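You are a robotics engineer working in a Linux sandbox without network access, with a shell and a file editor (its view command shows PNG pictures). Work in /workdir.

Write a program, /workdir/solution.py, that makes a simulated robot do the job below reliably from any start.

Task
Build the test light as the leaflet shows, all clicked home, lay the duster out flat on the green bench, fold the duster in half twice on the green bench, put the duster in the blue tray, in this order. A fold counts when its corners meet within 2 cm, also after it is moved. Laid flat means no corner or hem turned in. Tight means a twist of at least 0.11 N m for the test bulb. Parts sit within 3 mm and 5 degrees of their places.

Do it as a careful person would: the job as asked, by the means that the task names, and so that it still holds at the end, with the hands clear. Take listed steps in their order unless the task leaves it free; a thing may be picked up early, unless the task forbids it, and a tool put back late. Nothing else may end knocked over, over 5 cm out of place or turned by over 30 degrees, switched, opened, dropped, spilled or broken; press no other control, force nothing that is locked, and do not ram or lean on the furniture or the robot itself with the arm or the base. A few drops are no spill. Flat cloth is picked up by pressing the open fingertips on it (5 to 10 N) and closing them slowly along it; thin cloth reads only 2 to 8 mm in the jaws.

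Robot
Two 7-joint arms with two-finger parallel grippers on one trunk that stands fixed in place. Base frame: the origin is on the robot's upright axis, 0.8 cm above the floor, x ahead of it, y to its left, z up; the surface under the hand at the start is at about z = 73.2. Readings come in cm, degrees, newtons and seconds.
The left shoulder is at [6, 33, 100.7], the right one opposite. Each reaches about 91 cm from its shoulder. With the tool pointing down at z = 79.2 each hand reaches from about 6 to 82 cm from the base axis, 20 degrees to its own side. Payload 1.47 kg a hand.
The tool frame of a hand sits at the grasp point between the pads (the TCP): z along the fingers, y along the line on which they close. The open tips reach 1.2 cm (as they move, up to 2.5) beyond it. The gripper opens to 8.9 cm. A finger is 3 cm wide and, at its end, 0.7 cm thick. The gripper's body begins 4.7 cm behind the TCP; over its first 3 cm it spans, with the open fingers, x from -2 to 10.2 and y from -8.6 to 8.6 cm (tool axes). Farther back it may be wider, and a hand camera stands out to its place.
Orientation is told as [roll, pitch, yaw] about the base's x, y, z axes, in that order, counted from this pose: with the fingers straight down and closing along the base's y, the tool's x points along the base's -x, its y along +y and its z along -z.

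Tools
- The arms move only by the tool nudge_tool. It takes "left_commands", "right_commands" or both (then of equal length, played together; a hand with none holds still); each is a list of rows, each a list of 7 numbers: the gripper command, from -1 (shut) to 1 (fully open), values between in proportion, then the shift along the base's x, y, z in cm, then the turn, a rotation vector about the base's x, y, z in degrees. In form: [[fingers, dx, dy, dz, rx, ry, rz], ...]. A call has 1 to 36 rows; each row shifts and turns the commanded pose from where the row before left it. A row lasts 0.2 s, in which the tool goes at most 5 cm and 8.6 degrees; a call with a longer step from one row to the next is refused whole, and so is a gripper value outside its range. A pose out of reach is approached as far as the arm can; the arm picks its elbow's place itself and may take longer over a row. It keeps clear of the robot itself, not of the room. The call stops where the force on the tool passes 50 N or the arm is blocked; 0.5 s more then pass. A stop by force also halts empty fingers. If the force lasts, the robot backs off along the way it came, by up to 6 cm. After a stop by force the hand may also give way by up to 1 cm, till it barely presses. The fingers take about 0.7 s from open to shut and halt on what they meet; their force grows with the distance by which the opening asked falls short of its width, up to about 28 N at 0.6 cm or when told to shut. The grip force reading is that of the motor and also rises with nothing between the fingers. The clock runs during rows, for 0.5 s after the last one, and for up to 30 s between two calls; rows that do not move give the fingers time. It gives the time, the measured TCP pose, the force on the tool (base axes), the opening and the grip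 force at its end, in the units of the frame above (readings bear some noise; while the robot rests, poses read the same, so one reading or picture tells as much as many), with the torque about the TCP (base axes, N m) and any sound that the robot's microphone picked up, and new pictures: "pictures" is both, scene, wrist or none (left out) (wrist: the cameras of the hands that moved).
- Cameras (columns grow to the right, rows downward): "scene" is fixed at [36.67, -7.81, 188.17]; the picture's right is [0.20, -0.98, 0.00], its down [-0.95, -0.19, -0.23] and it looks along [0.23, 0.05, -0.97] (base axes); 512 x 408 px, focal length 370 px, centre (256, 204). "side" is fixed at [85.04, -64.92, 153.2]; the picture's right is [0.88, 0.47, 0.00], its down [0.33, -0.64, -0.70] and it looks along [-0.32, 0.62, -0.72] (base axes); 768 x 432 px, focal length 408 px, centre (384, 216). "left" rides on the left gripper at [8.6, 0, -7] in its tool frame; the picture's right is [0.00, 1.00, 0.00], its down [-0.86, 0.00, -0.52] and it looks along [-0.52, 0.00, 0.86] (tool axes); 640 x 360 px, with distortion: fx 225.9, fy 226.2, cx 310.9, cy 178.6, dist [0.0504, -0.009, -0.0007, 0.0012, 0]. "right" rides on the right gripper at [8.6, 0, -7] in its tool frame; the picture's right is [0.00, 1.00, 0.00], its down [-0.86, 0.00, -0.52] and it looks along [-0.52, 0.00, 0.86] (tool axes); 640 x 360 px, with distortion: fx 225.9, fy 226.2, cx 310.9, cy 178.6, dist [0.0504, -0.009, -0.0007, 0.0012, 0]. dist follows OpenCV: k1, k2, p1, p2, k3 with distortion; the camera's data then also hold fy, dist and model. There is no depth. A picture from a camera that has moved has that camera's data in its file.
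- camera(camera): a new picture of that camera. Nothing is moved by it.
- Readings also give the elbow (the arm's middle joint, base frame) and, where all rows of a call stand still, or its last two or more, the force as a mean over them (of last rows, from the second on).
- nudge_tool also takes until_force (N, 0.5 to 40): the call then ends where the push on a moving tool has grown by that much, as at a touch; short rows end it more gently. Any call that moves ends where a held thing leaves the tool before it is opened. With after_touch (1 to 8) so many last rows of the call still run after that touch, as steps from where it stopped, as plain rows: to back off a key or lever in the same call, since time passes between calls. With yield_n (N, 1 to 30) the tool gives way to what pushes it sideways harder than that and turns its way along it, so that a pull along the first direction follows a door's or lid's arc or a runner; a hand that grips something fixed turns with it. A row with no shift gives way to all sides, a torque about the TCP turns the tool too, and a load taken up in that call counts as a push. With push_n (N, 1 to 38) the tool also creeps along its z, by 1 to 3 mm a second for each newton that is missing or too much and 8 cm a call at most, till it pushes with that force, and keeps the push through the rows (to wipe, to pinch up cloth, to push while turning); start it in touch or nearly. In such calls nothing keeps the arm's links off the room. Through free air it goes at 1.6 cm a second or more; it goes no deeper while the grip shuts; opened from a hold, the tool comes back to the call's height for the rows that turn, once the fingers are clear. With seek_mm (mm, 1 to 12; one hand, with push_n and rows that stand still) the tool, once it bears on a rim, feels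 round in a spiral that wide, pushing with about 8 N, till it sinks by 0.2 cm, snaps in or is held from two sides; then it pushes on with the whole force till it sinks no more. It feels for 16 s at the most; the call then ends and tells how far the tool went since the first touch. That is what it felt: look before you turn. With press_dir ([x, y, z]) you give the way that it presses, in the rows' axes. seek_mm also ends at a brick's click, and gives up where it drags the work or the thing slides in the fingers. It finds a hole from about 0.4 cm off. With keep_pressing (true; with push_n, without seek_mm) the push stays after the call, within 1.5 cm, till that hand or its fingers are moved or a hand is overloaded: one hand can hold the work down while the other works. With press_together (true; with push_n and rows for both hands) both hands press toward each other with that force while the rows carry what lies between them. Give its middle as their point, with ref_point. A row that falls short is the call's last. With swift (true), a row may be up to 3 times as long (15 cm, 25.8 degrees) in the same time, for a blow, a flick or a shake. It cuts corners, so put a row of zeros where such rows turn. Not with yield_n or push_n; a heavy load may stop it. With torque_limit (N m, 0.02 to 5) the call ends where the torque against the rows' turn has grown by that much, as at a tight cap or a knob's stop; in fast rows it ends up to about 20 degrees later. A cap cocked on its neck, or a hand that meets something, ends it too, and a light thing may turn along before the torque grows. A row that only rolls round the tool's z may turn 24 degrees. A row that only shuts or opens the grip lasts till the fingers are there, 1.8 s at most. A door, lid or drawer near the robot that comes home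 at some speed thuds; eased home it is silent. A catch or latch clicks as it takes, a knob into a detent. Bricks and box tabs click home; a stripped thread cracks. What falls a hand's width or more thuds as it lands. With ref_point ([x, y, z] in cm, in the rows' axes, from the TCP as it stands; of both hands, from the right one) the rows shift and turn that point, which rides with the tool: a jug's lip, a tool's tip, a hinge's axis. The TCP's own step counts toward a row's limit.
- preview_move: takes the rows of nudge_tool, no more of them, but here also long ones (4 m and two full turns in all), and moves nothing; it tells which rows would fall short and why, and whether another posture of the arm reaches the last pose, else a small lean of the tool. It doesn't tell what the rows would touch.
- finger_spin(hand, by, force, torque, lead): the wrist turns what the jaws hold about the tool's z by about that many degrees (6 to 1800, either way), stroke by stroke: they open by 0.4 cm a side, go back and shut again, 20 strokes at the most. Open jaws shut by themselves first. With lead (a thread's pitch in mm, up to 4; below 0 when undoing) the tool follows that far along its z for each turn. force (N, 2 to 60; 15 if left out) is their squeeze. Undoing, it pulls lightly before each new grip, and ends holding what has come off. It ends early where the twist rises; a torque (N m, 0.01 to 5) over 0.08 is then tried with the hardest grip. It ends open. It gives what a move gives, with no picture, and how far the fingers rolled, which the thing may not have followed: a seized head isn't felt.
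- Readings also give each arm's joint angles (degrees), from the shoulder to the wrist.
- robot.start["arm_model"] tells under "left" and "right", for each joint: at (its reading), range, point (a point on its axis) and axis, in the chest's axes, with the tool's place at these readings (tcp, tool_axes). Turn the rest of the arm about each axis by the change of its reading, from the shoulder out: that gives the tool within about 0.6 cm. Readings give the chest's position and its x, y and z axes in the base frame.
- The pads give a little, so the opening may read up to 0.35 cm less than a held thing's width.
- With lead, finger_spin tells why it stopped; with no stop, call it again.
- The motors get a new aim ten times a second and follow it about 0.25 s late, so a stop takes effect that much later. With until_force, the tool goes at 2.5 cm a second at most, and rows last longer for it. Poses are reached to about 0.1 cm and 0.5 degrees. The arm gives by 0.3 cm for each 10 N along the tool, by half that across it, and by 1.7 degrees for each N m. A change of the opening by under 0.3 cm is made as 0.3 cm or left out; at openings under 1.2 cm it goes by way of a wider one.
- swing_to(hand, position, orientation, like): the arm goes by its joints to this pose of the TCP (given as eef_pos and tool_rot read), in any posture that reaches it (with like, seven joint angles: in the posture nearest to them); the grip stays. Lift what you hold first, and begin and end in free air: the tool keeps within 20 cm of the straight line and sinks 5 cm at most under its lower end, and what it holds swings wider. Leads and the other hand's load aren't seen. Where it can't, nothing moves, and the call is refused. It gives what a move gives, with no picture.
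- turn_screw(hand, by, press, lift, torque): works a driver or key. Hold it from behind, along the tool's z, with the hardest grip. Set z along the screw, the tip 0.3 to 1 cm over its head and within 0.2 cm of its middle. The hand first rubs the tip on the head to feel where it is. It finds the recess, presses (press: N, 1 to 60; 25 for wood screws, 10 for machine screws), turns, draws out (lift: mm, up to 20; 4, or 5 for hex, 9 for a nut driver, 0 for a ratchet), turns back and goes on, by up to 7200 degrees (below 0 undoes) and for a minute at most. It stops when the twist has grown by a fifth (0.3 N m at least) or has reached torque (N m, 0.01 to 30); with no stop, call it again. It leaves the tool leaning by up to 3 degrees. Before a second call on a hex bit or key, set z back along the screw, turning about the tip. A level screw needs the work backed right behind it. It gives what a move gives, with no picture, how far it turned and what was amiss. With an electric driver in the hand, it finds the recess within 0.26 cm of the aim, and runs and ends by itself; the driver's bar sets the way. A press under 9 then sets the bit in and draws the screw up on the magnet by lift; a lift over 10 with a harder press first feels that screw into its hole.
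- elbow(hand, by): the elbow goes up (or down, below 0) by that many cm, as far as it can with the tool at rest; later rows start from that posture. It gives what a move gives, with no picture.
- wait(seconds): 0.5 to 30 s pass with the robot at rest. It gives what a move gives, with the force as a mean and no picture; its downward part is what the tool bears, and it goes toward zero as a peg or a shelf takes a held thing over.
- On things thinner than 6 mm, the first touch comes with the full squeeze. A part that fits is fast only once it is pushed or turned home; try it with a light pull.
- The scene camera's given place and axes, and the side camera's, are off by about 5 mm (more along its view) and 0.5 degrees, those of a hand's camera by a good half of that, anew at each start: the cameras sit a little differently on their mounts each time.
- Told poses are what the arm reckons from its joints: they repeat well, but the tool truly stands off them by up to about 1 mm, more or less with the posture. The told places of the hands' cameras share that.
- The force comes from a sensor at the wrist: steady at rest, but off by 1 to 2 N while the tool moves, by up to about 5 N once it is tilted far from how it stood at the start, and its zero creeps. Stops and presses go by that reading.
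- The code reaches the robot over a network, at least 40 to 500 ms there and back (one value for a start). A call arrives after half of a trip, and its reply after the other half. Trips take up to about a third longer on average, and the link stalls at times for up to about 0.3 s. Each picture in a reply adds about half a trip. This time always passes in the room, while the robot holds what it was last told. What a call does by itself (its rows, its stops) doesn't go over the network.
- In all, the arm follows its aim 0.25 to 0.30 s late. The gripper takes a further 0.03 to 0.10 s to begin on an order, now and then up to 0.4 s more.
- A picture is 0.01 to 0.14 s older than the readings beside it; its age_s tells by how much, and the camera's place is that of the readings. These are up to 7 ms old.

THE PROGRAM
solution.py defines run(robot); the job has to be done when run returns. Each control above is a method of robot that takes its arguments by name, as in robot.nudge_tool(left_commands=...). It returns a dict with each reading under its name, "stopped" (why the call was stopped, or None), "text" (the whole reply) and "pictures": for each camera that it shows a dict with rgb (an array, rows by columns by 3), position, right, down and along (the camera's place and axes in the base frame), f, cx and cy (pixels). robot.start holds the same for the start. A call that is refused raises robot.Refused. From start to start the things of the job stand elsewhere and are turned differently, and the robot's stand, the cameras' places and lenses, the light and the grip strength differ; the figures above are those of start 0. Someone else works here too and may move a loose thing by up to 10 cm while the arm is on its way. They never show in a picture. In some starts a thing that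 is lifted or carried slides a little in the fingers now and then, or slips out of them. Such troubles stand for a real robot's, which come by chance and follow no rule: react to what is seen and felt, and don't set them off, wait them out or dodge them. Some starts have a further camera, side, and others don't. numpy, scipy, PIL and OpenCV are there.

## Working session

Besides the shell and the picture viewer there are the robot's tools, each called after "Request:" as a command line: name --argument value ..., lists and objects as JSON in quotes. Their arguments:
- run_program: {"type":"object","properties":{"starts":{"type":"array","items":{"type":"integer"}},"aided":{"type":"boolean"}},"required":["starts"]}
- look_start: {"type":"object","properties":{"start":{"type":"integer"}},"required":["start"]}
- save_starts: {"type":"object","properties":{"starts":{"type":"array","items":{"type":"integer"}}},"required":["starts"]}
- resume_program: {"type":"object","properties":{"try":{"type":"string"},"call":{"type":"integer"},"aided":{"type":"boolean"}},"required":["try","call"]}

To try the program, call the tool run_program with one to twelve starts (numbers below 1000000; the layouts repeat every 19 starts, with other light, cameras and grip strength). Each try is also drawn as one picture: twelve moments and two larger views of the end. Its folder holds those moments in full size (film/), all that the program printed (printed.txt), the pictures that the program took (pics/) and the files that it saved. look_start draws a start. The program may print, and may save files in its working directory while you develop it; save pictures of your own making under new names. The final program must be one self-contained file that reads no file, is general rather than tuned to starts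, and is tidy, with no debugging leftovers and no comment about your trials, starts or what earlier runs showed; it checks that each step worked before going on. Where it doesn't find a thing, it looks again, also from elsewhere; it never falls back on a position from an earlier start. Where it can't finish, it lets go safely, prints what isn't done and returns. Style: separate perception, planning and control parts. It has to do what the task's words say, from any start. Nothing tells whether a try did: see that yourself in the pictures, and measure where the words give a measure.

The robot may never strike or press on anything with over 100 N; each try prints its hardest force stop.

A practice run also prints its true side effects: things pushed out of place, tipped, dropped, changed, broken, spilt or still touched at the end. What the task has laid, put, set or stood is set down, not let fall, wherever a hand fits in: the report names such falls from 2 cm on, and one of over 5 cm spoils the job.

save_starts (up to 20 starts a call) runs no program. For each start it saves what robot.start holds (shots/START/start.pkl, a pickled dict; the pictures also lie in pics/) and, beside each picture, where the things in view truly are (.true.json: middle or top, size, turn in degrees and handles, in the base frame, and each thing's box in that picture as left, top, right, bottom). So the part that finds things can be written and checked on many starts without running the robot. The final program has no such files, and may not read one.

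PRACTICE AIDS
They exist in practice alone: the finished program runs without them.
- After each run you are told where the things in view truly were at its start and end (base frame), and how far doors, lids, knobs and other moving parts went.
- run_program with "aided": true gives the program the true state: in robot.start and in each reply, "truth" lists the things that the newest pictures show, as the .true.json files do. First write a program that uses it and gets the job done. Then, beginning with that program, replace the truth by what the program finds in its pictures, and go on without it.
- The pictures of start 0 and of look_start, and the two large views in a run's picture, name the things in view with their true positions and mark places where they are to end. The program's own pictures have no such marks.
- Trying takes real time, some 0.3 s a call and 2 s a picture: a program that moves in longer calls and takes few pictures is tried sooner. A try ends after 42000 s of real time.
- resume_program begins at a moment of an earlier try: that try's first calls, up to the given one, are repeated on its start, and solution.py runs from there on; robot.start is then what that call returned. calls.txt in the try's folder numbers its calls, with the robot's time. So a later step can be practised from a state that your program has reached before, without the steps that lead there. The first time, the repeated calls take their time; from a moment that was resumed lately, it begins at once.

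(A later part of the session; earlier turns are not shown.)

```bash
cd /workdir && cat src/60_hand.py src/70_cell.py src/90_run.py
```

```text
# ======================================================================================
# Control
# ======================================================================================


class Link:
    """The connection to the robot; it keeps the newest readings and the sounds of catches."""

    def __init__(self, robot):
        self.robot, self.reading, self.sounds = robot, robot.start, []

    def call(self, name, **arguments):
        try:
            reply = getattr(self.robot, name)(**arguments)
        except self.robot.Refused as refusal:
            raise Refusal(f"{name} was refused: {refusal}") from None
        if "left_eef_pos" in reply:
            self.reading = reply
        heard = " ".join(line for line in reply["text"].splitlines() if line.startswith("heard"))
        self.sounds += re.findall("snap|pop", heard.replace("click", "snap"))
        return reply


class Team:
    """One hand, or both in step. Stations and rows are lists with an entry for each hand."""

    def __init__(self, *hands):
        self.hands, self.link = hands, hands[0].link

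    def play(self, rows, push=0, **options):
        """Plays the rows, pressing down with that push, and tells why they were stopped, if they were."""
        if push:
            options.update(push_n=push, press_dir=[0, 0, -1])
        for first in range(0, len(rows), 36):
            commands = {f"{hand.side}_commands": list(own) for hand, own in zip(self.hands, zip(*rows[first:first + 36]))}
            stop = self.link.call("nudge_tool", **commands, **options)["stopped"]
            for hand in self.hands if stop or push else ():
                hand.commanded = None
            if stop:
                return stop
        return ""

    def move(self, *stations, opening=None, step=4.5, **options):
        """Sets the opening, then moves straight through the stations. An unasked stop is a mishap.

        The move goes on if a held thing seems to be lost, since that is also felt when the fingertips leave a surface.
        """
        for _ in range(4):
            path = [[hand.aim for hand in self.hands]] * (1 + any(opening not in (None, hand.asked) for hand in self.hands))
            for station in stations:
                legs = list(zip(self.hands, path[-1], station))
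                count = max(len(hand.way(start, end, step)) for hand, start, end in legs)
                path += zip(*(hand.way(start, end, step, count) for hand, start, end in legs))
            for hand, end in zip(self.hands, path[-1]):
                hand.commanded = hand.frame @ end
            stop = self.play([[hand.row(start, end, opening) for hand, start, end in zip(self.hands, *pair)]
                              for pair in zip(path, path[1:])], **options)
            if "left the tool" not in stop:
                break
            misses = length(np.array(path)[..., :3, 3] - [hand.pose[:3, 3] for hand in self.hands]).sum(1)
            stations = path[np.argmin(misses[:-1]) + 1:]
        if stop and not ("until_force" in options and "asked" in stop):
            raise Mishap(stop)
        return stop

    def fingers(self, *openings, **options):
        """Drives the fingers through the openings, a row each."""
        return self.play([[hand.row(np.eye(4), np.eye(4), opening) for hand in self.hands] for opening in openings], **options)


class Hand:
    """Moves one hand and takes pictures with its camera, all in the work frame."""

    def __init__(self, link, side):
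        self.link, self.side = link, side
        self.arm = Arm(link.robot.start, side)
        self.frame = np.eye(4)
        self.asked = FULL_OPENING
        self.told_mount = inverse(self.pose) @ View.told_pose(link.robot.start["pictures"][side])
        self.mount = self.told_mount
        self.commanded, self.is_calibrated = None, False
        self.force_zero = self.torque_zero = np.zeros(3)

    def read(self, name):
        return np.array(self.link.reading[f"{self.side}_{name}"])

    @property
    def pose(self):
        rotation = Rotation.from_euler("xyz", self.read("tool_rot"), degrees=True).as_matrix() @ TOOL_DOWN
        return inverse(self.frame) @ pose_of(self.read("eef_pos"), rotation)

    @property
    def aim(self):
        """The pose that the next row starts from."""
        if self.commanded is not None and length(self.commanded[:3, 3] - self.read("eef_pos")) < 0.25:
            return inverse(self.frame) @ self.commanded
        return self.pose

    @property
    def opening(self):
        return float(self.read("gripper_width"))

    @property
    def shoulder(self):
        return apply(inverse(self.frame), self.arm.shoulder)

    def outward(self, point):
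        return bearing(np.asarray(point)[..., :2] - self.shoulder[:2])

    def way(self, start, end, step, least=1):
        """Poses from start to end, turning the wrist the way round that keeps it off its stops."""
        ends = []
        for pose in (start, end):
            (azimuth, lean), middle = azimuth_and_lean(pose), self.outward(pose[:3, 3])
            ends.append(np.r_[pose[:3, 3], middle + wrap(azimuth - middle), lean])
        change = ends[1] - ends[0]
        count = int(np.ceil(max(least, length(change[:3]) / step, (abs(change[3]) + length(change[4:])) / 8.4)))
        return [pose_of(s[:3], attitude(s[3], s[4:])) for s in np.linspace(*ends, count + 1)[1:]]

    def row(self, start, end, opening=None):
        """One row of a move, in the robot's axes."""
        if opening is not None:
            self.asked = opening
        shift = self.frame[:3, :3] @ (end[:3, 3] - start[:3, 3])
        twist = self.frame[:3, :3] @ turn_vector(end[:3, :3] @ start[:3, :3].T)
        return [float(v) for v in (np.clip(2 * self.asked / FULL_OPENING - 1, -1, 1), *shift, *twist)]

    def move(self, *stations, **options):
        return Team(self).move(*([station] for station in stations), **options)

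    def fingers(self, *openings, **options):
        return Team(self).fingers(*openings, **options)

    def glide(self, poses, openings, step):
        """Moves straight through the poses, while the fingers pass smoothly through an opening for each."""
        path, widths = [self.aim], [self.asked]
        for pose, opening in zip(poses, openings):
            leg = self.way(path[-1], pose, step, max(abs(opening - widths[-1]) / 1.3, 1))
            path, widths = path + leg, widths + list(np.linspace(widths[-1], opening, len(leg) + 1)[1:])
        self.commanded = self.frame @ path[-1]
        stop = Team(self).play([[self.row(*leg)] for leg in zip(path, path[1:], widths[1:])])
        if stop or length((self.pose - path[-1])[:3, 3]) > 1:
            raise Mishap(stop or "the arm falls short")

    def nudge(self, shift=(0, 0, 0), twist=(0, 0, 0), count=1, **options):
        """Shifts and turns the commanded pose by so much in all, in `count` rows."""
        step = pose_of(np.divide(shift, count), turn(np.divide(twist, count)))
        if self.commanded is not None:
            before = inverse(self.frame) @ self.commanded
            self.commanded = self.frame @ pose_of(before[:3, 3] + shift, turn(twist) @ before[:3, :3])
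        return Team(self).play([[self.row(np.eye(4), step)]] * count, **options)

    def swing(self, pose, posture):
        """Goes to the pose by the joints."""
        target, self.commanded = self.frame @ pose, None
        angles = Rotation.from_matrix(target[:3, :3] @ TOOL_DOWN).as_euler("xyz", degrees=True)
        reply = self.link.call("swing_to", hand=self.side, position=target[:3, 3].tolist(),
                               orientation=angles.tolist(), like=posture.tolist())
        if reply["stopped"]:
            raise Mishap(reply["stopped"])
        self.commanded = target

    def travel(self, space, goal, opening=None, load=None):
        """Goes to the goal by a way that is clear of the obstacles, and arrives with that opening."""
        try:
            self.follow(space, space.route(self, goal, opening or self.opening, load, direct=True), load)
        except Refusal:
            self.follow(space, space.route(self, goal, opening or self.opening, load, direct=False), load)
        if not np.allclose(self.aim, goal) or opening not in (None, self.asked):
            self.move(goal, opening=opening, step=2.5)

    def follow(self, space, stops, load):
        """Goes up to the first stop and swings on to the others, or goes there straight if the swing is refused."""
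        if not np.allclose(stops[0][0], self.aim):
            self.move(stops[0][0], step=3)
        for pose, posture in stops[1:]:
            try:
                self.swing(pose, posture)
            except Refusal:
                straight = self.arm.follow(self.read("joint angles"), self.frame @ np.array(self.way(self.aim, pose, 2)))
                if not space.passable(self, straight, self.opening, 1.2, load):
                    raise
                self.move(pose)
                if length((self.pose - pose)[:3, 3]) > 1:
                    raise

    def rest(self):
        """Lets the arm settle in free air, and takes the force felt there as zero."""
        self.link.call("wait", seconds=0.5)
        self.force_zero, self.torque_zero = self.read("wrist_force"), self.read("ft_torque")

    @property
    def force(self):
        return (self.read("wrist_force") - self.force_zero) @ self.frame[:3, :3]

    @property
    def twist(self):
        """The torque that resists a clockwise turn."""
        return (self.read("ft_torque") - self.torque_zero)[2]

    def touch(self, pose, beyond, doubt=np.inf, force=3.0, step=0.2):
        """Goes down slowly to the pose and a little beyond, and tells how far above the pose something was touched.

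        The force reading wavers in motion, so a touch more than `doubt` above the pose counts only if it repeats.
        """
        before = np.inf
        while True:
            self.move(raised(pose, -beyond), step=step, until_force=force)
            height = self.pose[2, 3] - pose[2, 3]
            if height < doubt or height > before - 0.1:
                return height
            before = height

    def bear(self, force, until=lambda: False):
        """Pushes straight down with that force, in steps that allow for the arm's give."""
        for _ in range(12):
            felt = self.force
            if until() or abs(force - felt[2]) < 2 and length(felt[:2]) < 2.5:
                return
            arm = self.pose[:3, 3] - self.shoulder
            give = (length(arm[:2]) * UP - arm[2] * unit(arm * [1, 1, 0])) * length(arm[:2]) / ARM_STIFFNESS
            change = np.clip(force - felt[2], -18, 9 if felt[2] < 16 else 4)
            self.nudge(at_height(felt / 30, 0) - give * change, count=3)

    def let_go(self):
        """Sets down whatever the hand may hold, opens it a little and lifts it clear."""
        if self.asked == 0 and self.opening > 0.12:
            self.rest()
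            self.touch(raised(self.pose, -self.pose[2, 3]), 0, doubt=0, step=0.5)
            self.fingers(*[self.opening + 1.3] * 2)
        if self.pose[2, 3] < 13:
            self.move(raised(self.pose, 3), step=1)

    def camera_model(self):
        """The hand's camera in the tool frame, with the fingers open."""
        return View(self.link.robot.start["pictures"][self.side], self.mount, np.eye(4), FULL_OPENING)

    def view(self):
        picture = self.link.call("camera", camera=self.side)["pictures"][self.side]
        tool = inverse(self.frame) @ View.told_pose(picture) @ inverse(self.told_mount)
        return View(picture, tool @ self.mount, tool, self.opening)


class Workcell:
    """Both hands at the bench, with what they have seen of it. One hand works while the other is parked."""

    def __init__(self, link):
        self.link = link
        self.left, self.right = self.hands = Hand(link, "left"), Hand(link, "right")
        self.scene, self.parked = None, []

    def other(self, hand):
        return self.right if hand is self.left else self.left

    def rounds(self, count):
        """Counts the rounds of a step, as long as there is time for the job."""
        for number in range(count):
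            if self.link.reading["clock"] > TIME_LIMIT:
                raise Failure("the job takes too long")
            yield number

    def find_bench(self):
        """Finds the board roughly, which sets the work frame, and parks both hands."""
        for shift in ((0, 0, 0), (-6, 0, 4), (14, 0, 0)):
            for hand in self.hands if any(shift) else ():
                hand.move(shifted(hand.aim, shift))
            picture = self.link.call("camera", camera="scene")["pictures"]["scene"]
            views = [hand.view() for hand in self.hands] + [View(picture, View.told_pose(picture))]
            frame, share = find_board(views, (15, -65), (100, 65), USUAL_BENCH_HEIGHT + np.arange(-3, 4), range(-45, 46, 3), 0.5)
            if share > 0.45:
                break
        else:
            raise Failure("the test light's board is nowhere to be seen")
        for hand, view in zip(self.hands, views):
            hand.frame, view.tool = frame, inverse(frame) @ view.tool
        for view in views:
            view.pose = inverse(frame) @ view.pose
        self.scene = Scene(views)
        for hand in (self.right, self.left):
            self.park(hand)

    def park(self, hand):
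        if hand not in self.parked:
            space = self.scene.space()
            hand.travel(space, space.parking(hand))
            self.parked.append(hand)

    def use(self, hand):
        """Gets the other hand out of the way and this one ready."""
        self.park(self.other(hand))
        self.parked = [self.other(hand)]
        for attempt in range(3):
            if not hand.is_calibrated:
                try:
                    self.calibrate(hand, attempt)
                except Mishap as mishap:
                    print(f"Finding the board with the {hand.side} hand: {mishap}")
        if not hand.is_calibrated:
            raise Failure("the board can't be measured")
        return hand

    def look(self, hand, points, distance, direction=UP, roll=None):
        """A view of the points through the hand's camera."""
        space = self.scene.space()
        hand.travel(space, space.viewpoint(hand, points, distance, direction, roll), FULL_OPENING)
        hand.rest()
        return hand.view()

    def calibrate(self, hand, attempt):
        """Measures the board's place for this hand, and its camera's mount, from two far and five near views."""
        top, outward = BOARD[1::2], hand.outward((0, 0)) + 50 * attempt
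        views = [self.look(hand, top * [2, 1.5, 1], 29, roll=-40 + 30 * attempt)]
        board, share = find_board(views, (-22, -28), (22, 28), [0], range(-8, 9), 0.25)
        if share < 0.35:
            raise Mishap("the board isn't where it seemed to be")
        hand.frame, views[0].tool = hand.frame @ board, inverse(board) @ views[0].tool
        for distance, roll, side, slant in ((28, 40, 180, 0.35), (17, 110, 90, 0.5), (17, 55, 180, 0.5), (17, 0, 0, 0),
                                            (17, -55, -90, 0.5), (17, -110, 180, 0.5)):
            views.append(self.look(hand, top, distance, at_height(heading(outward + side) * slant, 1), roll))
        board, hand.mount = calibrate(views, hand.told_mount)
        hand.frame, hand.is_calibrated = hand.frame @ board, True
        if not self.other(hand).is_calibrated:
            self.other(hand).frame = hand.frame

    def survey(self, hand, wide=False):
        """Looks the bench over for the loose parts and the clutter."""
        xs, ys = ((-13, 3, 18), (-26, -4, 18, 38)) if wide else ((-11, 12), (-9, 15))
        patches = [slab(20, 30, 0, 1) + (x, y, 0) for row, x in enumerate(xs) for y in ys[::1 - 2 * (row % 2)]]
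        views = []
        for patch in patches:
            try:
                views.append(self.look(hand, patch, 27))
            except Mishap as mishap:
                print(f"Looking the bench over: {mishap}")
        if not views:
            raise Mishap("the bench can't be looked over")
        self.scene.update(views, (-30, ys[0] - 17), (xs[-1] + 12, ys[-1] + 17))


def do_job(cell, to_do):
    """Works through the job and strikes each finished step off the list."""
    cell.find_bench()
    cell.use(cell.left)
    builder = Builder(cell)
    for part in KIT:
        builder.fit(part)
        to_do.pop(0)
    Folder(cell).finish()
    to_do.pop(0)


def run(robot):
    cell = Workcell(Link(robot))
    to_do = [f"fit the {part.name}" for part in KIT] + ["lay the duster flat, fold it twice and put it in the tray"]
    try:
        do_job(cell, to_do)
    except (Failure, Mishap) as trouble:
        print(f"Stopped because {trouble}. Not done: {'; '.join(to_do)}.")
    for hand in cell.hands if cell.scene else ():
        try:
            hand.let_go()
            cell.park(hand)
        except Mishap as mishap:
            print(f"The {hand.side} hand isn't parked: {mishap}.")
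```

```bash
cd /workdir && cat src/28_bench.py src/30_cloth.py; cat dev/trace.py dev/x1.py dev/v.py; cat cl.sh lg.sh
```

```text
def bench_extent(views):
    """Low and high corner of the part of the bench top that is seen round the board."""
    places = grid((-45, -60), (70, 110), 0.5)
    green = np.max([view.sample(view.colours["green"], at_height(places, 0)) for view in views], 0) > 0.5
    patches, _ = ndimage.label(ndimage.binary_opening(green, iterations=2))
    top = patches == np.argmax(np.bincount(patches.ravel())[1:]) + 1
    xs, ys = places[top.sum(1) > 16, 0, 0], places[0, top.sum(0) > 16, 1]
    return np.array([xs[0], ys[0]]), np.array([xs[-1], ys[-1]])


def front_edge(views, rough):
    """Where the bench top begins, from those views that can't see the bench's front."""
    places = at_height(grid((rough - 3, -10), (rough + 3, 60), 0.1), 0)
    green = sum(view.sample(view.colours["green"], places) * (view.eye[0] > rough + 1) for view in views).sum(1)
    return places[np.argmax(np.convolve(green, [1, 1, 1, 0, -1, -1, -1], "valid")) + 3, 0, 0] if green.any() else rough


def find_clutter(views, known, low, high, ground=("green",)):
    """Points on whatever stands on the bench besides the known pieces: all space through which no ground is seen."""
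    places = grid(np.maximum(low + 1.5, -40), np.minimum(high - 1.5, (34, 90)), 0.6)
    heights = np.r_[np.arange(0.3, CLUTTER_HEIGHT, 0.7), np.arange(CLUTTER_HEIGHT + 1, LEAFLET_HEIGHT, 1.5)]
    layers = []
    for view in views:
        clear = view.outside(known, 3)
        layers.append(np.dstack([sum(view.colours[name] for name in ground), view.unhidden * (1 - clear), view.unhidden * clear]))
    solid = np.zeros(places.shape[:2] + heights.shape, bool)
    for level, height in enumerate(heights):
        seen = np.max([view.sample(layer, at_height(places, height)) for view, layer in zip(views, layers)], 0) > 0.5
        green, explained, unexplained = np.moveaxis(seen, -1, 0)
        below = solid[..., level - 1] if level else ndimage.binary_opening(~green & (unexplained | ~explained))
        solid[..., level] = below & ~green
    tallest = np.minimum(CLUTTER_EDGE_HEIGHT + 0.3 * ndimage.distance_transform_edt(solid[..., 0]), CLUTTER_HEIGHT)
    solid &= heights < (tallest + LEAFLET_SLOPE * np.maximum(places[..., 0] - low[0] - BACK_ROW, 0))[..., None]
    sides, tops = (solid & ~ndimage.binary_erosion(solid, np.ones(shape)) for shape in ((3, 3, 1), (1, 1, 3)))
    tops[::2], tops[:, ::2], tops[..., 0] = False, False, False
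    x, y, z = np.nonzero(sides | tops)
    return at_height(places[x, y], heights[z])


class Scene:
    """What is known of the bench: its extent, the parts' poses and everything else that stands on it."""

    def __init__(self, views):
        self.low, self.high = bench_extent(views)
        self.poses, self.fitted, self.tray = {}, [], None
        self.clutter = find_clutter(views, self.pieces(), self.low, self.high)

    def pieces(self):
        return [BOARD] + RIM_PIECES + [piece for part, pose in self.poses.items() for piece in part.at(pose)]

    def finder(self, part, views):
        others = [(other.colour, piece) for other, pose in self.poses.items() if other is not part for piece in other.at(pose)]
        alike = RIM_PIECES + [piece for colour, piece in others if colour == part.colour]
        return Finder(part, views, alike, [piece for _, piece in others])

    def update(self, views, low, high):
        """Finds the loose parts within the rectangle anew, each at a place of its own, and then the clutter."""
        self.poses = {part: self.poses[part] for part in self.fitted}
        sightings = []
        for part in (part for part in KIT if part not in self.fitted):
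            finder = self.finder(part, views)
            poses = finder.search(np.maximum(low, self.low + 1), high)[:3]
            sightings.append([(part, pose, finder.quality(pose) - 0.45) for pose in poses] + [None])

        def worth(choice):
            found = [sighting for sighting in choice if sighting]
            clash = any(length(a.middle(pose_a) - b.middle(pose_b)) < 0.4 * (a.size[:2].min() + b.size[:2].min())
                        for (a, pose_a, _), (b, pose_b, _) in itertools.combinations(found, 2))
            return -1 if clash else sum(excess * abs(excess) for _, _, excess in found)

        self.poses.update(sighting[:2] for sighting in max(itertools.product(*sightings), key=worth) if sighting)
        self.clutter = find_clutter(views, self.pieces(), self.low, self.high)

    def update_tray(self, views):
        outline = Outline.find(views, "blue", TRAY_HEIGHT, (self.low[0], 0), self.high + 3)
        middle, sides, yaw = cv2.minAreaRect(outline.points.astype(np.float32)) if outline else (0, 0, 0)
        if np.abs(np.subtract(sides, TRAY_SIDE)).max() > 2:
            raise Mishap("the tray isn't seen")
        self.tray = pose_of(at_height(middle, 0), turn(UP * yaw))

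    def update_duster_side(self, views):
        """Finds the tray, the front edge of the bench, and the clutter apart from the duster."""
        self.update_tray(views)
        self.low[0] = front_edge(views, self.low[0])
        self.clutter = find_clutter(views, self.pieces() + [apply(self.tray, TRAY)], self.low, self.high, ("green", "yellow"))

    def space(self, without=(), board=True, more=()):
        things = [apply(pose, part.skin) for part, pose in self.poses.items() if part not in without]
        things += [] if self.tray is None else [apply(self.tray, TRAY_SKIN)]
        return Space(np.concatenate([self.clutter, *more] + things + [BOARD_SKIN] * board), self.high[1] - 0.5)


class Outline:
    """The outline of the duster or the tray, seen from above."""

    CELL = 0.125

    def __init__(self, places, patch, seen):
        contour = max(cv2.findContours(patch.astype(np.uint8), cv2.RETR_EXTERNAL, cv2.CHAIN_APPROX_NONE)[0], key=len)[:, 0]
        disc = (length(grid((-2.5, -2.5), (2.5, 2.5), self.CELL)) <= 2.5).astype(np.float32)
        edge = contour[:, 1], contour[:, 0]
        self.points, self.middle, self.area = places[edge], places[patch].mean(0), patch.sum() * self.CELL ** 2
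        self.hidden = self.points[~ndimage.binary_erosion(seen, iterations=4, border_value=1)[edge]]
        sums = cv2.filter2D(at_height(places, 1) * patch[..., None], -1, disc / disc.sum())[edge]
        self.sharpness = 1 - 2 * sums[:, 2]
        self.inward = unit(sums[:, :2] / sums[:, 2:] - self.points)
        self.yaw = cv2.minAreaRect(self.points.astype(np.float32))[2]

    @classmethod
    def find(cls, views, colour, height, low, high):
        """The largest patch of that colour within the rectangle, or None."""
        places = grid(low, high, cls.CELL)
        points = at_height(places, height)
        own = sum(view.sample(view.colours[colour], points) for view in views)
        seen = sum(view.sample(view.unhidden, points) for view in views)
        patches, count = ndimage.label(ndimage.binary_opening(own > 0.5 * seen))
        sizes = np.bincount(patches.ravel())[1:] * cls.CELL ** 2
        if not count or sizes.max() < 40:
            return None
        return cls(places, ndimage.binary_fill_holes(patches == np.argmax(sizes) + 1), seen > 0.5)

    def axes(self, direction=(1, 0)):
        """The direction of the sides that is nearest to the given one, and the one to the left of it."""
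        yaw = self.yaw + 90 * np.round((bearing(direction) - self.yaw) / 90)
        return heading(np.array([yaw, yaw + 90]))

    def corners(self, direction=(1, 0)):
        """The corners as seen along that direction, indexed [behind or ahead, left or right]."""
        diagonals = np.array([[(-1, 1), (-1, -1)], [(1, 1), (1, -1)]]) @ self.axes(direction)
        return self.points[np.argmax(diagonals @ self.points.T, -1)]

    def corner_near(self, place, direction):
        """The corner within 9 cm of the place that points in that direction, or None."""
        near = self.points[length(self.points - place) < 9]
        return near[np.argmax(near @ direction)] if len(near) else None

    def spans(self, direction=(1, 0)):
        """Where the outline begins and ends along that direction, from its middle, in six lanes from left to right."""
        along, across = self.axes(direction) @ (self.points - self.middle).T
        lanes = np.linspace(across.max() - 2.2, across.min() + 2.2, 6)
        return np.array([np.percentile(along[np.abs(across - lane) < 0.5], (25, 75)) for lane in lanes])

    def ends(self, direction=(1, 0)):
        """The middles of the side behind and of the side ahead."""
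        return self.middle + np.outer(np.median(self.spans(direction), 0), self.axes(direction)[0])

    def is_seen_in(self, view, colour, height):
        """Whether the view shows the outline where it was."""
        inside, outside = (at_height(self.points + self.inward * depth, height) for depth in (0.7, -0.9))
        wrong = view.sample(view.colours["green"], inside) + view.sample(view.colours[colour], outside)
        return wrong.sum() < 0.25 * view.sample(view.unhidden, inside).sum() + 1


def is_flat(duster):
    """Whether the duster has its full size everywhere and four sharp corners."""
    if duster.area < 0.945 * DUSTER_SIDE ** 2:
        return False
    widths = np.diff([duster.spans(axis) for axis in duster.axes()])
    sharpness = [duster.sharpness[length(duster.points - corner) < 0.6].max() for corner in duster.corners().reshape(4, 2)]
    return widths.min() > 0.955 * DUSTER_SIDE and min(sharpness) > 0.33


def is_folded(duster, folds):
    """Whether the duster has the shape that the folds give it; each is the direction in which its crease lies."""
    if not folds:
        return is_flat(duster)
    sizes = np.array([DUSTER_SIDE / 2, DUSTER_SIDE / len(folds)])
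    if abs(duster.area / sizes.prod() - 1) > 0.2:
        return False
    excess = np.diff([duster.spans(axis) for axis in duster.axes(folds[0])])[..., 0] - sizes[:, None]
    return excess.min() > -2 and excess.max() < 2


import traceback
def after(cls,name,fn):
    f=getattr(cls,name)
    def g(self,*a,**k):
        x=f(self,*a,**k)
        try: fn(self,x,*a,**k)
        except Exception as e: log('traceerr',name,repr(e))
        return x
    setattr(cls,name,g)
def tr(p,h):
    t=TRUTH.get(TN[p])
    return '' if t is None else 'true %s t%d'%(apply(inverse(h.frame),t['centre']),t['tilt'])
def ps(p,P): return '%s t%.0f y%.0f'%(p.middle(P),tilt_of(P),bearing(-P[:3,2]) if abs(P[2,2])<.9 else bearing(P[:3,0]))
TAG=['init']
_print=print
def print(*a,**k):
    _print(*a,**k)
    if 'file' not in k: log('PRINT #%d'%_N[0],*a)
after(Hand,'view',lambda h,v:keep(v,TAG[0],frame=h.frame,side=h.side))
after(Link,'call',lambda L,r,*a,**k:heard(r) and log('   #%d'%_N[0],heard(r)))
after(Workcell,'calibrate',lambda c,x,h,a:log('cal #%d'%_N[0],h.side,(inverse(true_frame(shot_truth(start_id()%19)))@h.frame)[:3,3],(inverse(h.told_mount)@h.mount)[:3,3]))
after(Workcell,'survey',lambda c,x,h,w=False:log('survey #%d v%d'%(_N[0],_V[0]),w,[(p.name[-4:],*p.middle(P)[:2].round().astype(int).tolist()) for p,P in c.scene.poses.items() if p not in c.scene.fitted]))
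after(Builder,'inspect',lambda b,x,p:log('inspect #%d v%d'%(_N[0],_V[0]),p.name[-6:],x,ps(p,b.scene.poses[p]),tr(p,b.hand)))
after(TransferPlanner,'step',lambda s,t,h:log(' plan',s.hand.side,t and '%.0f>%.0f w%.1f o%.1f grip%s to %s'%(180-tilt_of(t.start@t.grip),180-tilt_of(t.goal@t.grip),t.width,t.opening,t.grip[:3,3],t.goal[:2,3].round(1))))
after(Builder,'take',lambda b,x,p,t:log(' took #%d'%_N[0],b.hand.opening))
_sd=Builder.set_down
def sd(b,p,place,seat):
    TAG[0]='held'; b.hand.view(); TAG[0]=p.name[-4:]; log(' over #%d v%d'%(_N[0],_V[0]),(b.hand.pose-place)[:3,3],tr(p,b.hand)); n=_N[0]; x=_sd(b,p,place,seat); log(' set',x,_N[0]-n,(b.hand.pose-place)[:3,3],b.hand.force); return x
Builder.set_down=sd
after(Builder,'latch_holder',lambda b,x,r:log(' latch #%d'%_N[0],x))
after(Builder,'press_home',lambda b,x,p:log(' pressed #%d'%_N[0],np.array(ZS[-3:])-ZS[-4]))
ZS=[]
after(Hand,'touch',lambda h,x,p,*a,**k:ZS.extend([p[2,3],h.pose[2,3]]))
after(Hand,'bear',lambda h,x,*a,**k:ZS.append(h.pose[2,3]))
TW=[]
after(Hand,'nudge',lambda h,x,*a,**k:TW.append(h.twist) if 'twist' in k else 'torque_limit' in k and log(' stroke #%d'%_N[0],x[:30]))
after(Builder,'wring',lambda b,x,*a:(log(' wring #%d'%_N[0],x,np.array(TW[-12:])),TW.clear()))
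after(Hand,'bear',lambda h,x,f,*a,**k:f>100 and log('  bear #%d'%_N[0],f,h.force,h.pose[:3,3]))
def save_state(c,name,folder=None):
    pickle.dump(dict(hands=[(h.frame,h.mount,h.told_mount,h.is_calibrated,h.asked) for h in c.hands],parked=[h.side for h in c.parked],low=c.scene.low,high=c.scene.high,clutter=c.scene.clutter,poses={KIT.index(p):P for p,P in c.scene.poses.items()},fitted=[KIT.index(p) for p in c.scene.fitted],sounds=c.link.sounds,tray=c.scene.tray,folder=folder,call=_N[0]),open(name+'.state','wb')); folder or log('STATE',name,'#%d'%_N[0],'t%.0f'%c.link.reading['clock'])
def load_state(robot,path):
    fix_start(robot); c=Workcell(Link(robot)); d=pickle.load(open(path,'rb'))
    for h,x in zip(c.hands,d['hands']): h.frame,h.mount,h.told_mount,h.is_calibrated,h.asked=x
    c.parked=[h for h in c.hands if h.side in d['parked']]; S=c.scene=Scene.__new__(Scene); S.low,S.high,S.clutter=d['low'],d['high'],d['clutter']; S.poses={KIT[i]:P for i,P in d['poses'].items()}; S.fitted=[KIT[i] for i in d['fitted']]; c.link.sounds+=d['sounds']; S.tray=d.get('tray'); c.folder=d.get('folder'); return c
after(Builder,'fit',lambda b,x,p:save_state(b.cell,p.name.split()[-1]))

def corners(F): return apply(inverse(F),TRUTH['duster']['own_corners'])
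def gaps(F):
    C=corners(F); return np.sort([length(a-b) for a,b in itertools.combinations(C,2)])
_TOP=[0]; LAST=[None]
after(Hand,'view',lambda h,v:LAST.__setitem__(0,v))
def looked(f,d):
    v=LAST[0]; n=len(f.folds); half=(24,18,12)[n]; c=f.place if n==0 else d.middle; k=128/half; F=f.hand.frame
    im=v.sample(v.rgb,at_height(grid(c-half,c+half-1/k,1/k),f.level()))[::-1,::-1,::-1].copy(); C=corners(F)
    for i,p in enumerate(C): cv2.circle(im,(int((c[1]+half-p[1])*k),int((c[0]+half-p[0])*k)),2,[(0,0,255),(255,0,0),(0,0,0),(255,255,255)][i],1)
    G=gaps(F); tag='%d #%d f%d %.2f'%(start_id(),_N[0],n,[TRUTH['duster']['lies_open'],G[1],G[-1]][n]); cv2.putText(im,tag,(3,250),0,.5,(255,255,255),1); cv2.imwrite('top%02d.png'%_TOP[0],im); _TOP[0]+=1
    more=''
    if n: A=d.axes(f.folds[0]); more='%s %s %s'%(np.diff(d.spans(A[0]))[[0,-1],0].round(1),np.diff(d.spans(A[1]))[[0,-1],0].round(1),(A@(C[:,:2]-d.middle).T).round(1).tolist())
    log('look',tag,'v%d'%_V[0],int(is_folded(d,f.folds)),'a%.2f'%(d.area/DUSTER_SIDE**2*2**n),d.middle.round(1),more,*(['oh%.1f/%.1f'%(f.scene.low[0]-d.ends()[0,0],-22.5-np.sort(C[:,0])[1])] if n and d.ends()[0,0]<-22 else []))
    save_state(f.cell,'c%d'%_N[0],{k:v for k,v in f.__dict__.items() if k not in('cell','scene','hand','lay')})
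after(Folder,'look',looked)
after(Folder,'__init__',lambda f,x,c:log('folder #%d'%_N[0],f.place,f.scene.tray[:2,3],f.scene.low,f.scene.high))

ORDER=[np.arange(4)]; CUR=[None]; SHOT=[lambda f,tag:0]
def rel(f,tag):
    lay=f.lay; c=np.mean([apply(h.pose,[0,0,2.45]) for h in f.cell.hands],0); C=corners(f.hand.frame); a=lay.along
    log(' ',tag,'#%d'%_N[0],'al',*((C-c)[:,:2]@a).round(1),'ac',*((C-c)[:,:2]@[-a[1],a[0]]).round(1),'z',*C[:,2].round(1))
_p=Folder.pinch
def pinch(f,d,lay,*a):
    f.lay=lay; t=_p(f,d,lay,*a); rel(f,'pinch%s%s'%([h.opening for h in t.hands],[int(180.5-tilt_of(p)) for p in lay.stations[0]])); return t
Folder.pinch=pinch
def hemlog(f,x,hs,P,o): rel(f,'hem%s%s'%(x.round(1).tolist(),[h.opening for h in hs])) if len(hs)>1 else log('  end x%.0f'%P[0,0],x.round(1).tolist())
after(Folder,'find_hem',hemlog)
def glided(h,x,P,W,step):
    C=corners(h.frame); p=apply(h.pose,[0,0,2.45])
    if step<1: log('  scoop #%d'%_N[0],h.side,h.opening,'y%.0f'%p[1],'z',*np.sort(C[:,2])[::-1].round(1)[:(C[:,2]>1).sum()]); cv2.imwrite('shot%03d_scoop.png'%_N[0],cv2.resize(h.view().rgb[60:360,110:510,::-1],(267,200),interpolation=cv2.INTER_AREA))
    if step>1.5: log('  land',h.opening,'lean%d'%(180.5-tilt_of(h.pose)))
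after(Hand,'glide',glided)
after(Link,'call',lambda L,r,n,**k:n=='nudge_tool' and 'short' in r['text'] and log('   #%d'%_N[0],'SHORT',extra(r)[:300]))
LIMIT[0]=1300
def shot(f,tag,z=8):
    L=f.cell.link; F=f.hand.frame; c=np.mean([h.pose[:3,3] for h in f.lay.hands],0)-[0,0,z]; ims=[]
    for cam in ('side','left'):
        try: p=L.robot.camera(camera=cam)['pictures'][cam]; _N[0]+=1
        except L.robot.Refused: _N[0]+=1; ims.append(np.zeros((200,200,3),np.uint8)); continue
        v=View(p,inverse(F)@View.told_pose(p)); n=140 if cam=='side' else 330
        ims.append(cv2.resize(cv2.getRectSubPix(v.rgb[...,::-1].copy(),(n,n),tuple(v.project(c)) if cam=='side' else (311,170)),(200,200),interpolation=cv2.INTER_AREA))
    cv2.imwrite('shot%03d_%s.png'%(_N[0],tag),np.hstack(ims))
class Done(Exception): pass
STOP=9
_l=Folder.look
def look(f):
    d=_l(f); G=gaps(f.hand.frame)
    if len(f.folds)>=STOP or f.folds and not is_folded(d,f.folds): raise Done
    return d
Folder.look=look
RESUME=None
def vary(k): pass
def run(robot):
    try:
        vary(start_id())
        if robot.start['clock']>1:
            c=load_state(robot,'/workdir/runs/'+RESUME[start_id()]+'.state'); f=Folder.__new__(Folder); f.cell,f.scene,f.hand=c,c.scene,c.left; f.__dict__.update(c.folder)
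            f.finish()
        else: c=Workcell(Link(robot)); c.find_bench(); c.use(c.right); Folder(c).finish()
    except Done: pass
    except Exception as e: log('EXC',traceback.format_exc()[-600:])
QUIT=[True]
_lg=Hand.let_go
def lg(h):
    if QUIT[0]: raise Done
    _lg(h)
Hand.let_go=lg
LIMIT[0]=1500; RESUME={10:'074_start10/c101'}
#!/bin/bash
# cloth log digest: cl.sh RUN [pattern]
for d in /workdir/runs/$1*; do echo "== $(basename $d) $(grep ' f0 ' $d/log.txt | awk '{printf "%s ",substr($6,3)} END {print $4}')"; sed -n '/ look /,$p; /pinch #/,$p' $d/log.txt | uniq | grep -v ' f0 ' | grep -E "${2:-.}" | cut -c6-175 | sed "s/  */ /g; s/[][,'()]//g"; done
for d in /workdir/runs/$1*; do cut -c6-${3:-170} $d/log.txt | sed "s/  */ /g; s/[][,'()]//g" | tail -${2:-14}; done
```

```bash
cd /workdir && ./lg.sh 113 22 200; ls runs/113*/ | head -40; tail -5 runs/113*/calls.txt | cut -c1-250; cat dev/hooks.py; cat dev/fold0.py | head -40; cat src/40_arm.py
```

```text
look 10 #3 f0 0.97 v1 1 a0.98 -5.7 28.5 
 pinch0.2 0.310 0 #11 al -0.3 0.1 24.3 24.1 ac 13.8 -13.6 -13.7 13.6 z 0.1 0.1 0.5 0.2
 hem-0.1 -0.6 0.5 -0.40.2 0.2 #17 al -0.3 -0.3 -12.3 -13.0 ac 13.7 -12.2 -14.2 13.0 z 12.1 11.3 0.1 0.1
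look 10 #26 f1 0.93 v5 1 a0.99 -6.7 28.  13.4 13.2 27.3 27.9 -6.5 -6.1 -6.7 -6.8 13.6 -13.2 -13.9 13.4
look 10 #35 f1 0.95 v6 1 a1.00 -10.2 24.1 13.6 13.2 27.9 27.8 -6.4 -6.1 -6.9 -6.8 13.9 -13.2 -13.8 13.6 oh1.4/1.3
 scoop #41 left 0.23 y24 z 2.6 1.8
 end x-1 2.4 -0.7 1.5 0.1
 land 0.2 lean30
look 10 #51 f2 1.89 v10 1 a1.02 -6.1 23.6 14.1 14.  13.6 13.4 -6.6 -5.8 -6.5 -6.6 -6.6 -6.4 -6.7 -5.7
look 10 #63 f2 1.71 v12 1 a1.02 -17. 30.1 14. 14. 13.5 13.4 -6.6 -6.0 -6.3 -6.7 -6.8 -6.6 -6.9 -5.8 oh1.4/1.2
 scoop #81 left 0.31 y30 z 3.4 3.1 2.1 1.8
 land 0.31 lean30
PRINT #85 The duster: there is no clear way for the hand; looking again.
c26.state
c3.state
c35.state
c51.state
c63.state
calls.txt
film
film.png
log.txt
pics
printed.txt
shot041_scoop.png
shot081_scoop.png
solution.py
top00.png
top01.png
top02.png
top03.png
top04.png
v
186 379.4 s nudge_tool
187 379.9 s camera
188 383.5 s nudge_tool
189 390.3 s nudge_tool
190 394.1 s nudge_tool

# ---------------- dev hooks ----------------
import os,time,json,glob,pickle
np.set_printoptions(precision=2,suppress=True,linewidth=190)
_T0=time.time(); _LOG=open('log.txt','w') if 'runs' in os.getcwd() else None
def log(*a): print('%4.0f'%(time.time()-_T0),*a,file=_LOG,flush=True)
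def start_id(): return int(os.getcwd().split('start')[-1].split('_')[0])
def shot_truth(i):
    T={}
    for f in glob.glob(f'/workdir/shots/{i}/pics/*.true.json'):
        for t in json.load(open(f))['things']:
            if t['name']=='blue tray' and 'top' not in t: continue
            T[t['name']]=t
    return T
def true_frame(T):
    b=T['green bench']; return pose_of(b['top'],turn(UP*(b['yaw']+90)))@pose_of([-12.5,18.5,0])
TRUTH={}; _N=[0]; LIMIT=[1500]
_call=Link.call
def _logged(self,name,**kw):
    _N[0]+=1
    if _N[0]==1: LIMIT.append(time.time())
    if time.time()-LIMIT[1]>LIMIT[0]: raise TimeoutError('watchdog')
    try: r=_call(self,name,**kw)
    except Mishap as e: log('   #',_N[0],e); raise
    for t in r.get('truth') or []:
        if t['name']=='blue tray' and 'top' not in t: continue
        TRUTH[t['name']]=t
    if r.get('stopped') and 'asked' not in r['stopped'] and 'seek_mm' not in kw: log('   #',_N[0],name,'STOPPED',r['stopped'])
    return r
Link.call=_logged
_V=[0]
def keep(v,tag,**extra):
    os.makedirs('v',exist_ok=True)
    d=dict(png=cv2.imencode('.png',v.rgb[...,::-1])[1],f=v.focal[0],fy=v.focal[1],cx=v.centre[0],cy=v.centre[1],dist=v.distortion,pose=v.pose,tool=v.tool,opening=v.opening,truth=dict(TRUTH),call=_N[0],**extra)
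    pickle.dump(d,open('v/%03d_%s.pkl'%(_V[0],tag),'wb')); _V[0]+=1
def loadv(f):
    d=pickle.load(open(f,'rb')); d['rgb']=cv2.imdecode(d['png'],1)[...,::-1]; v=View(d,d['pose'],d['tool'],d['opening']); v.d=d; return v
def extra(r): return ' | '.join(l.split('; the commanded')[0] for l in r['text'].split('\n') if not l.startswith(('left_','right_','chest','clock','right joints','left joints','stops so far')))
def fix_start(robot):
    """resume support"""
    d=pickle.load(open(f'/workdir/shots/{start_id()%19}/start.pkl','rb'))
    if 'arm_model' not in robot.start or robot.start.get('clock',1)>0:
        r=robot.wait(seconds=1); r['arm_model']=d['arm_model']
        r['pictures']={c:robot.camera(camera=c)['pictures'][c] for c in('left','right','scene')}
        robot.start=r
def rig(robot):
    fix_start(robot)
    L=Link(robot); T=shot_truth(start_id()); F=true_frame(T); TRUTH.update(T)
    l,r=Hand(L,'left'),Hand(L,'right'); l.frame=r.frame=F
    for h in (l,r): h.asked=0 if h.read('grasp_force')>8 else h.opening
    for t in robot.start.get('truth') or []:
        if t['name']!='blue tray': TRUTH[t['name']]=t
    return L,l,r,F
def tipp(p,R,w): return pose_of(np.array(p,float)-R[:,2]*tip_reach(w),R)
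def heard(r): return ' '.join(l for l in r['text'].split('\n') if l.startswith('heard'))
TN={HOLDER:'bulb holder',RING:'skirt ring',BULB:'test bulb',SWITCH:'switch module',FUSE:'fuse bridge',PROBE:'probe terminal',NEON:'pilot neon'}
import sys; sys.path.insert(0,'dev'); from fake import *
def rect(c,a,b,yaw):
    P=grid(c-25,c+25,.125); return Outline(P,np.all(np.abs((P-c)@turn(UP*yaw)[:2,:2])<[a/2,b/2],-1),np.ones(P.shape[:2],bool))
def setup(k):
    R=Fake(k); C=Workcell(Link(R)); F=true_frame(shot_truth(k))
    for h in C.hands: h.frame=F; h.is_calibrated=True; h.view=lambda:None
    S=C.scene=Scene.__new__(Scene); S.low=np.array([-22.5,-60.]); S.high=np.array([47,68.]); S.poses={p:TIGHT_BULB if p is BULB else p.seat for p in KIT}; S.tray=pose_of([-3,55,0])
    S.clutter=skin([slab(4.4,4.4,0,4)+[12.3,5.3,0],np.r_[box((24,-20,0),(34,26,7)),box((31,-20,7),(34,26,27))]],.9)
    return C,S
SQ4=np.array([[(-1,1),(-1,-1)],[(1,1),(1,-1)]])
if __name__=='__main__':
  for k in map(int,sys.argv[1:]):
    C,S=setup(k); sp=S.space(); out=[]; m=np.array([-6,27.])
    for plan,size,angs in ((plan_second_fold,27.2,(90,-90)),(plan_stow,13.6,(90,180))):
        t=time.time(); p=scooping_place(S,C.hands,plan,size); o=['y%.0f %.0fs'%(p[1],time.time()-t)]
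        for dy,yaw in ((0,0),(.7,3),(-.7,-3)):
            c=plan(S,C.hands,p+(0,dy)+np.outer((-size/2,size/2),heading(yaw))); o.append('---' if not c else '%s%+d%s/%d:%.1f'%(c.hand.side[0],np.sign(azimuth_and_lean(c.poses[0])[0]),'' if dy else c.hem.round().astype(int),180.5-tilt_of(c.poses[-2]),c.cost))
        for a in (angs,np.negative(angs)):
            try: o.append('%d'%plan_turn(sp,C.left,m,[(p[0]+4,27),p+(3,0),p],a)[1])
            except Mishap: o.append('NOTURN')
        m=p+(6.8,0); out.append(' '.join(o))
    print('%2d'%k,' | '.join(out),flush=True)
# ======================================================================================
# Planning
# ======================================================================================


class Arm:
    """Kinematics of one arm in the base frame, for many postures at once."""

    def __init__(self, start, side):
        model, chest = start["arm_model"][side], np.array(start["chest position"])
        self.zero = np.array(model["at"])
        self.low, self.high = np.array(model["range"]).T
        self.points, self.axes = np.array(model["point"]) + chest, unit(model["axis"])
        self.tool = pose_of(np.array(model["tcp"]) + chest, turn(turn_vector(np.array(model["tool_axes"]).T)))
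        self.shoulder = self.points[0]

    def chain(self, joints):
        """Tool poses, joint places and joint axes for postures of shape (n, 7)."""
        motion = np.broadcast_to(np.eye(4), (len(joints), 4, 4))
        places, axes = [], []
        for point, axis, angle in zip(self.points, self.axes, (joints - self.zero).T):
            places.append(motion[:, :3, :3] @ point + motion[:, :3, 3])
            axes.append(motion[:, :3, :3] @ axis)
            rotation = turn(angle[:, None] * axis)
            motion = motion @ pose_of(point - rotation @ point, rotation)
        return motion @ self.tool, np.stack(places, 1), np.stack(axes, 1)

    def refine(self, joints, poses, rounds, ease=np.ones(7)):
        """Moves the postures toward the tool poses, and tells which get there with room to spare."""
        for _ in range(rounds):
            tool, places, axes = self.chain(joints)
            twist = np.radians(turn_vector(poses[:, :3, :3] @ np.swapaxes(tool[:, :3, :3], 1, 2)))
            error = np.concatenate([(poses[:, :3, 3] - tool[:, :3, 3]) / 30, twist], 1)
            rates = np.concatenate([np.cross(axes, tool[:, None, :3, 3] - places) / 30, axes], 2) * ease[:, None]
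            normal = rates @ np.swapaxes(rates, 1, 2) + 1e-3 * np.eye(7)
            step = ease * np.degrees(np.linalg.solve(normal, rates @ error[..., None])[..., 0])
            joints = joints + step * np.minimum(1, 20 / (np.abs(step).max(1, keepdims=True) + 1e-9))
        inside = np.all((joints > self.low + 3) & (joints < self.high - 3), 1)
        return joints, inside & (length(error) < 2e-3) & (joints[:, 3] > 24) & (joints[:, 3] < 177)

    def solve(self, poses):
        """Elbow-up postures for tool poses (n, 4, 4), and which of them are reached."""
        joints = np.tile([0.0, 15, 0, 105, 0, 60, 0], (len(poses), 1))
        wrist = poses[:, :3, 3] - 24 * poses[:, :3, 2]
        joints[:, 0] = bearing(wrist - self.shoulder) * np.sign(self.axes[0, 2])
        tool, _, axes = self.chain(joints)
        roll = np.swapaxes(tool[:, :3, :3], 1, 2) @ poses[:, :3, :3]
        sense = np.sign(np.sum(axes[:, 6] * tool[:, :3, 2], 1))
        joints[:, 6] = sense * np.degrees(np.arctan2(roll[:, 1, 0] - roll[:, 0, 1], roll[:, 0, 0] + roll[:, 1, 1]))
        return self.refine(joints, poses, 16, np.array([1, 1, 0.5, 1, 1, 1, 1]))

    def follow(self, joints, poses):
        """The postures that the arm passes from `joints` along the poses, or None if it can't follow them."""
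        postures = [np.array([joints], float)]
        for pose in poses:
            posture, reached = self.refine(postures[-1], pose[None], 4)
            if not reached[0]:
                return None
            postures.append(posture)
        return np.concatenate(postures)
```

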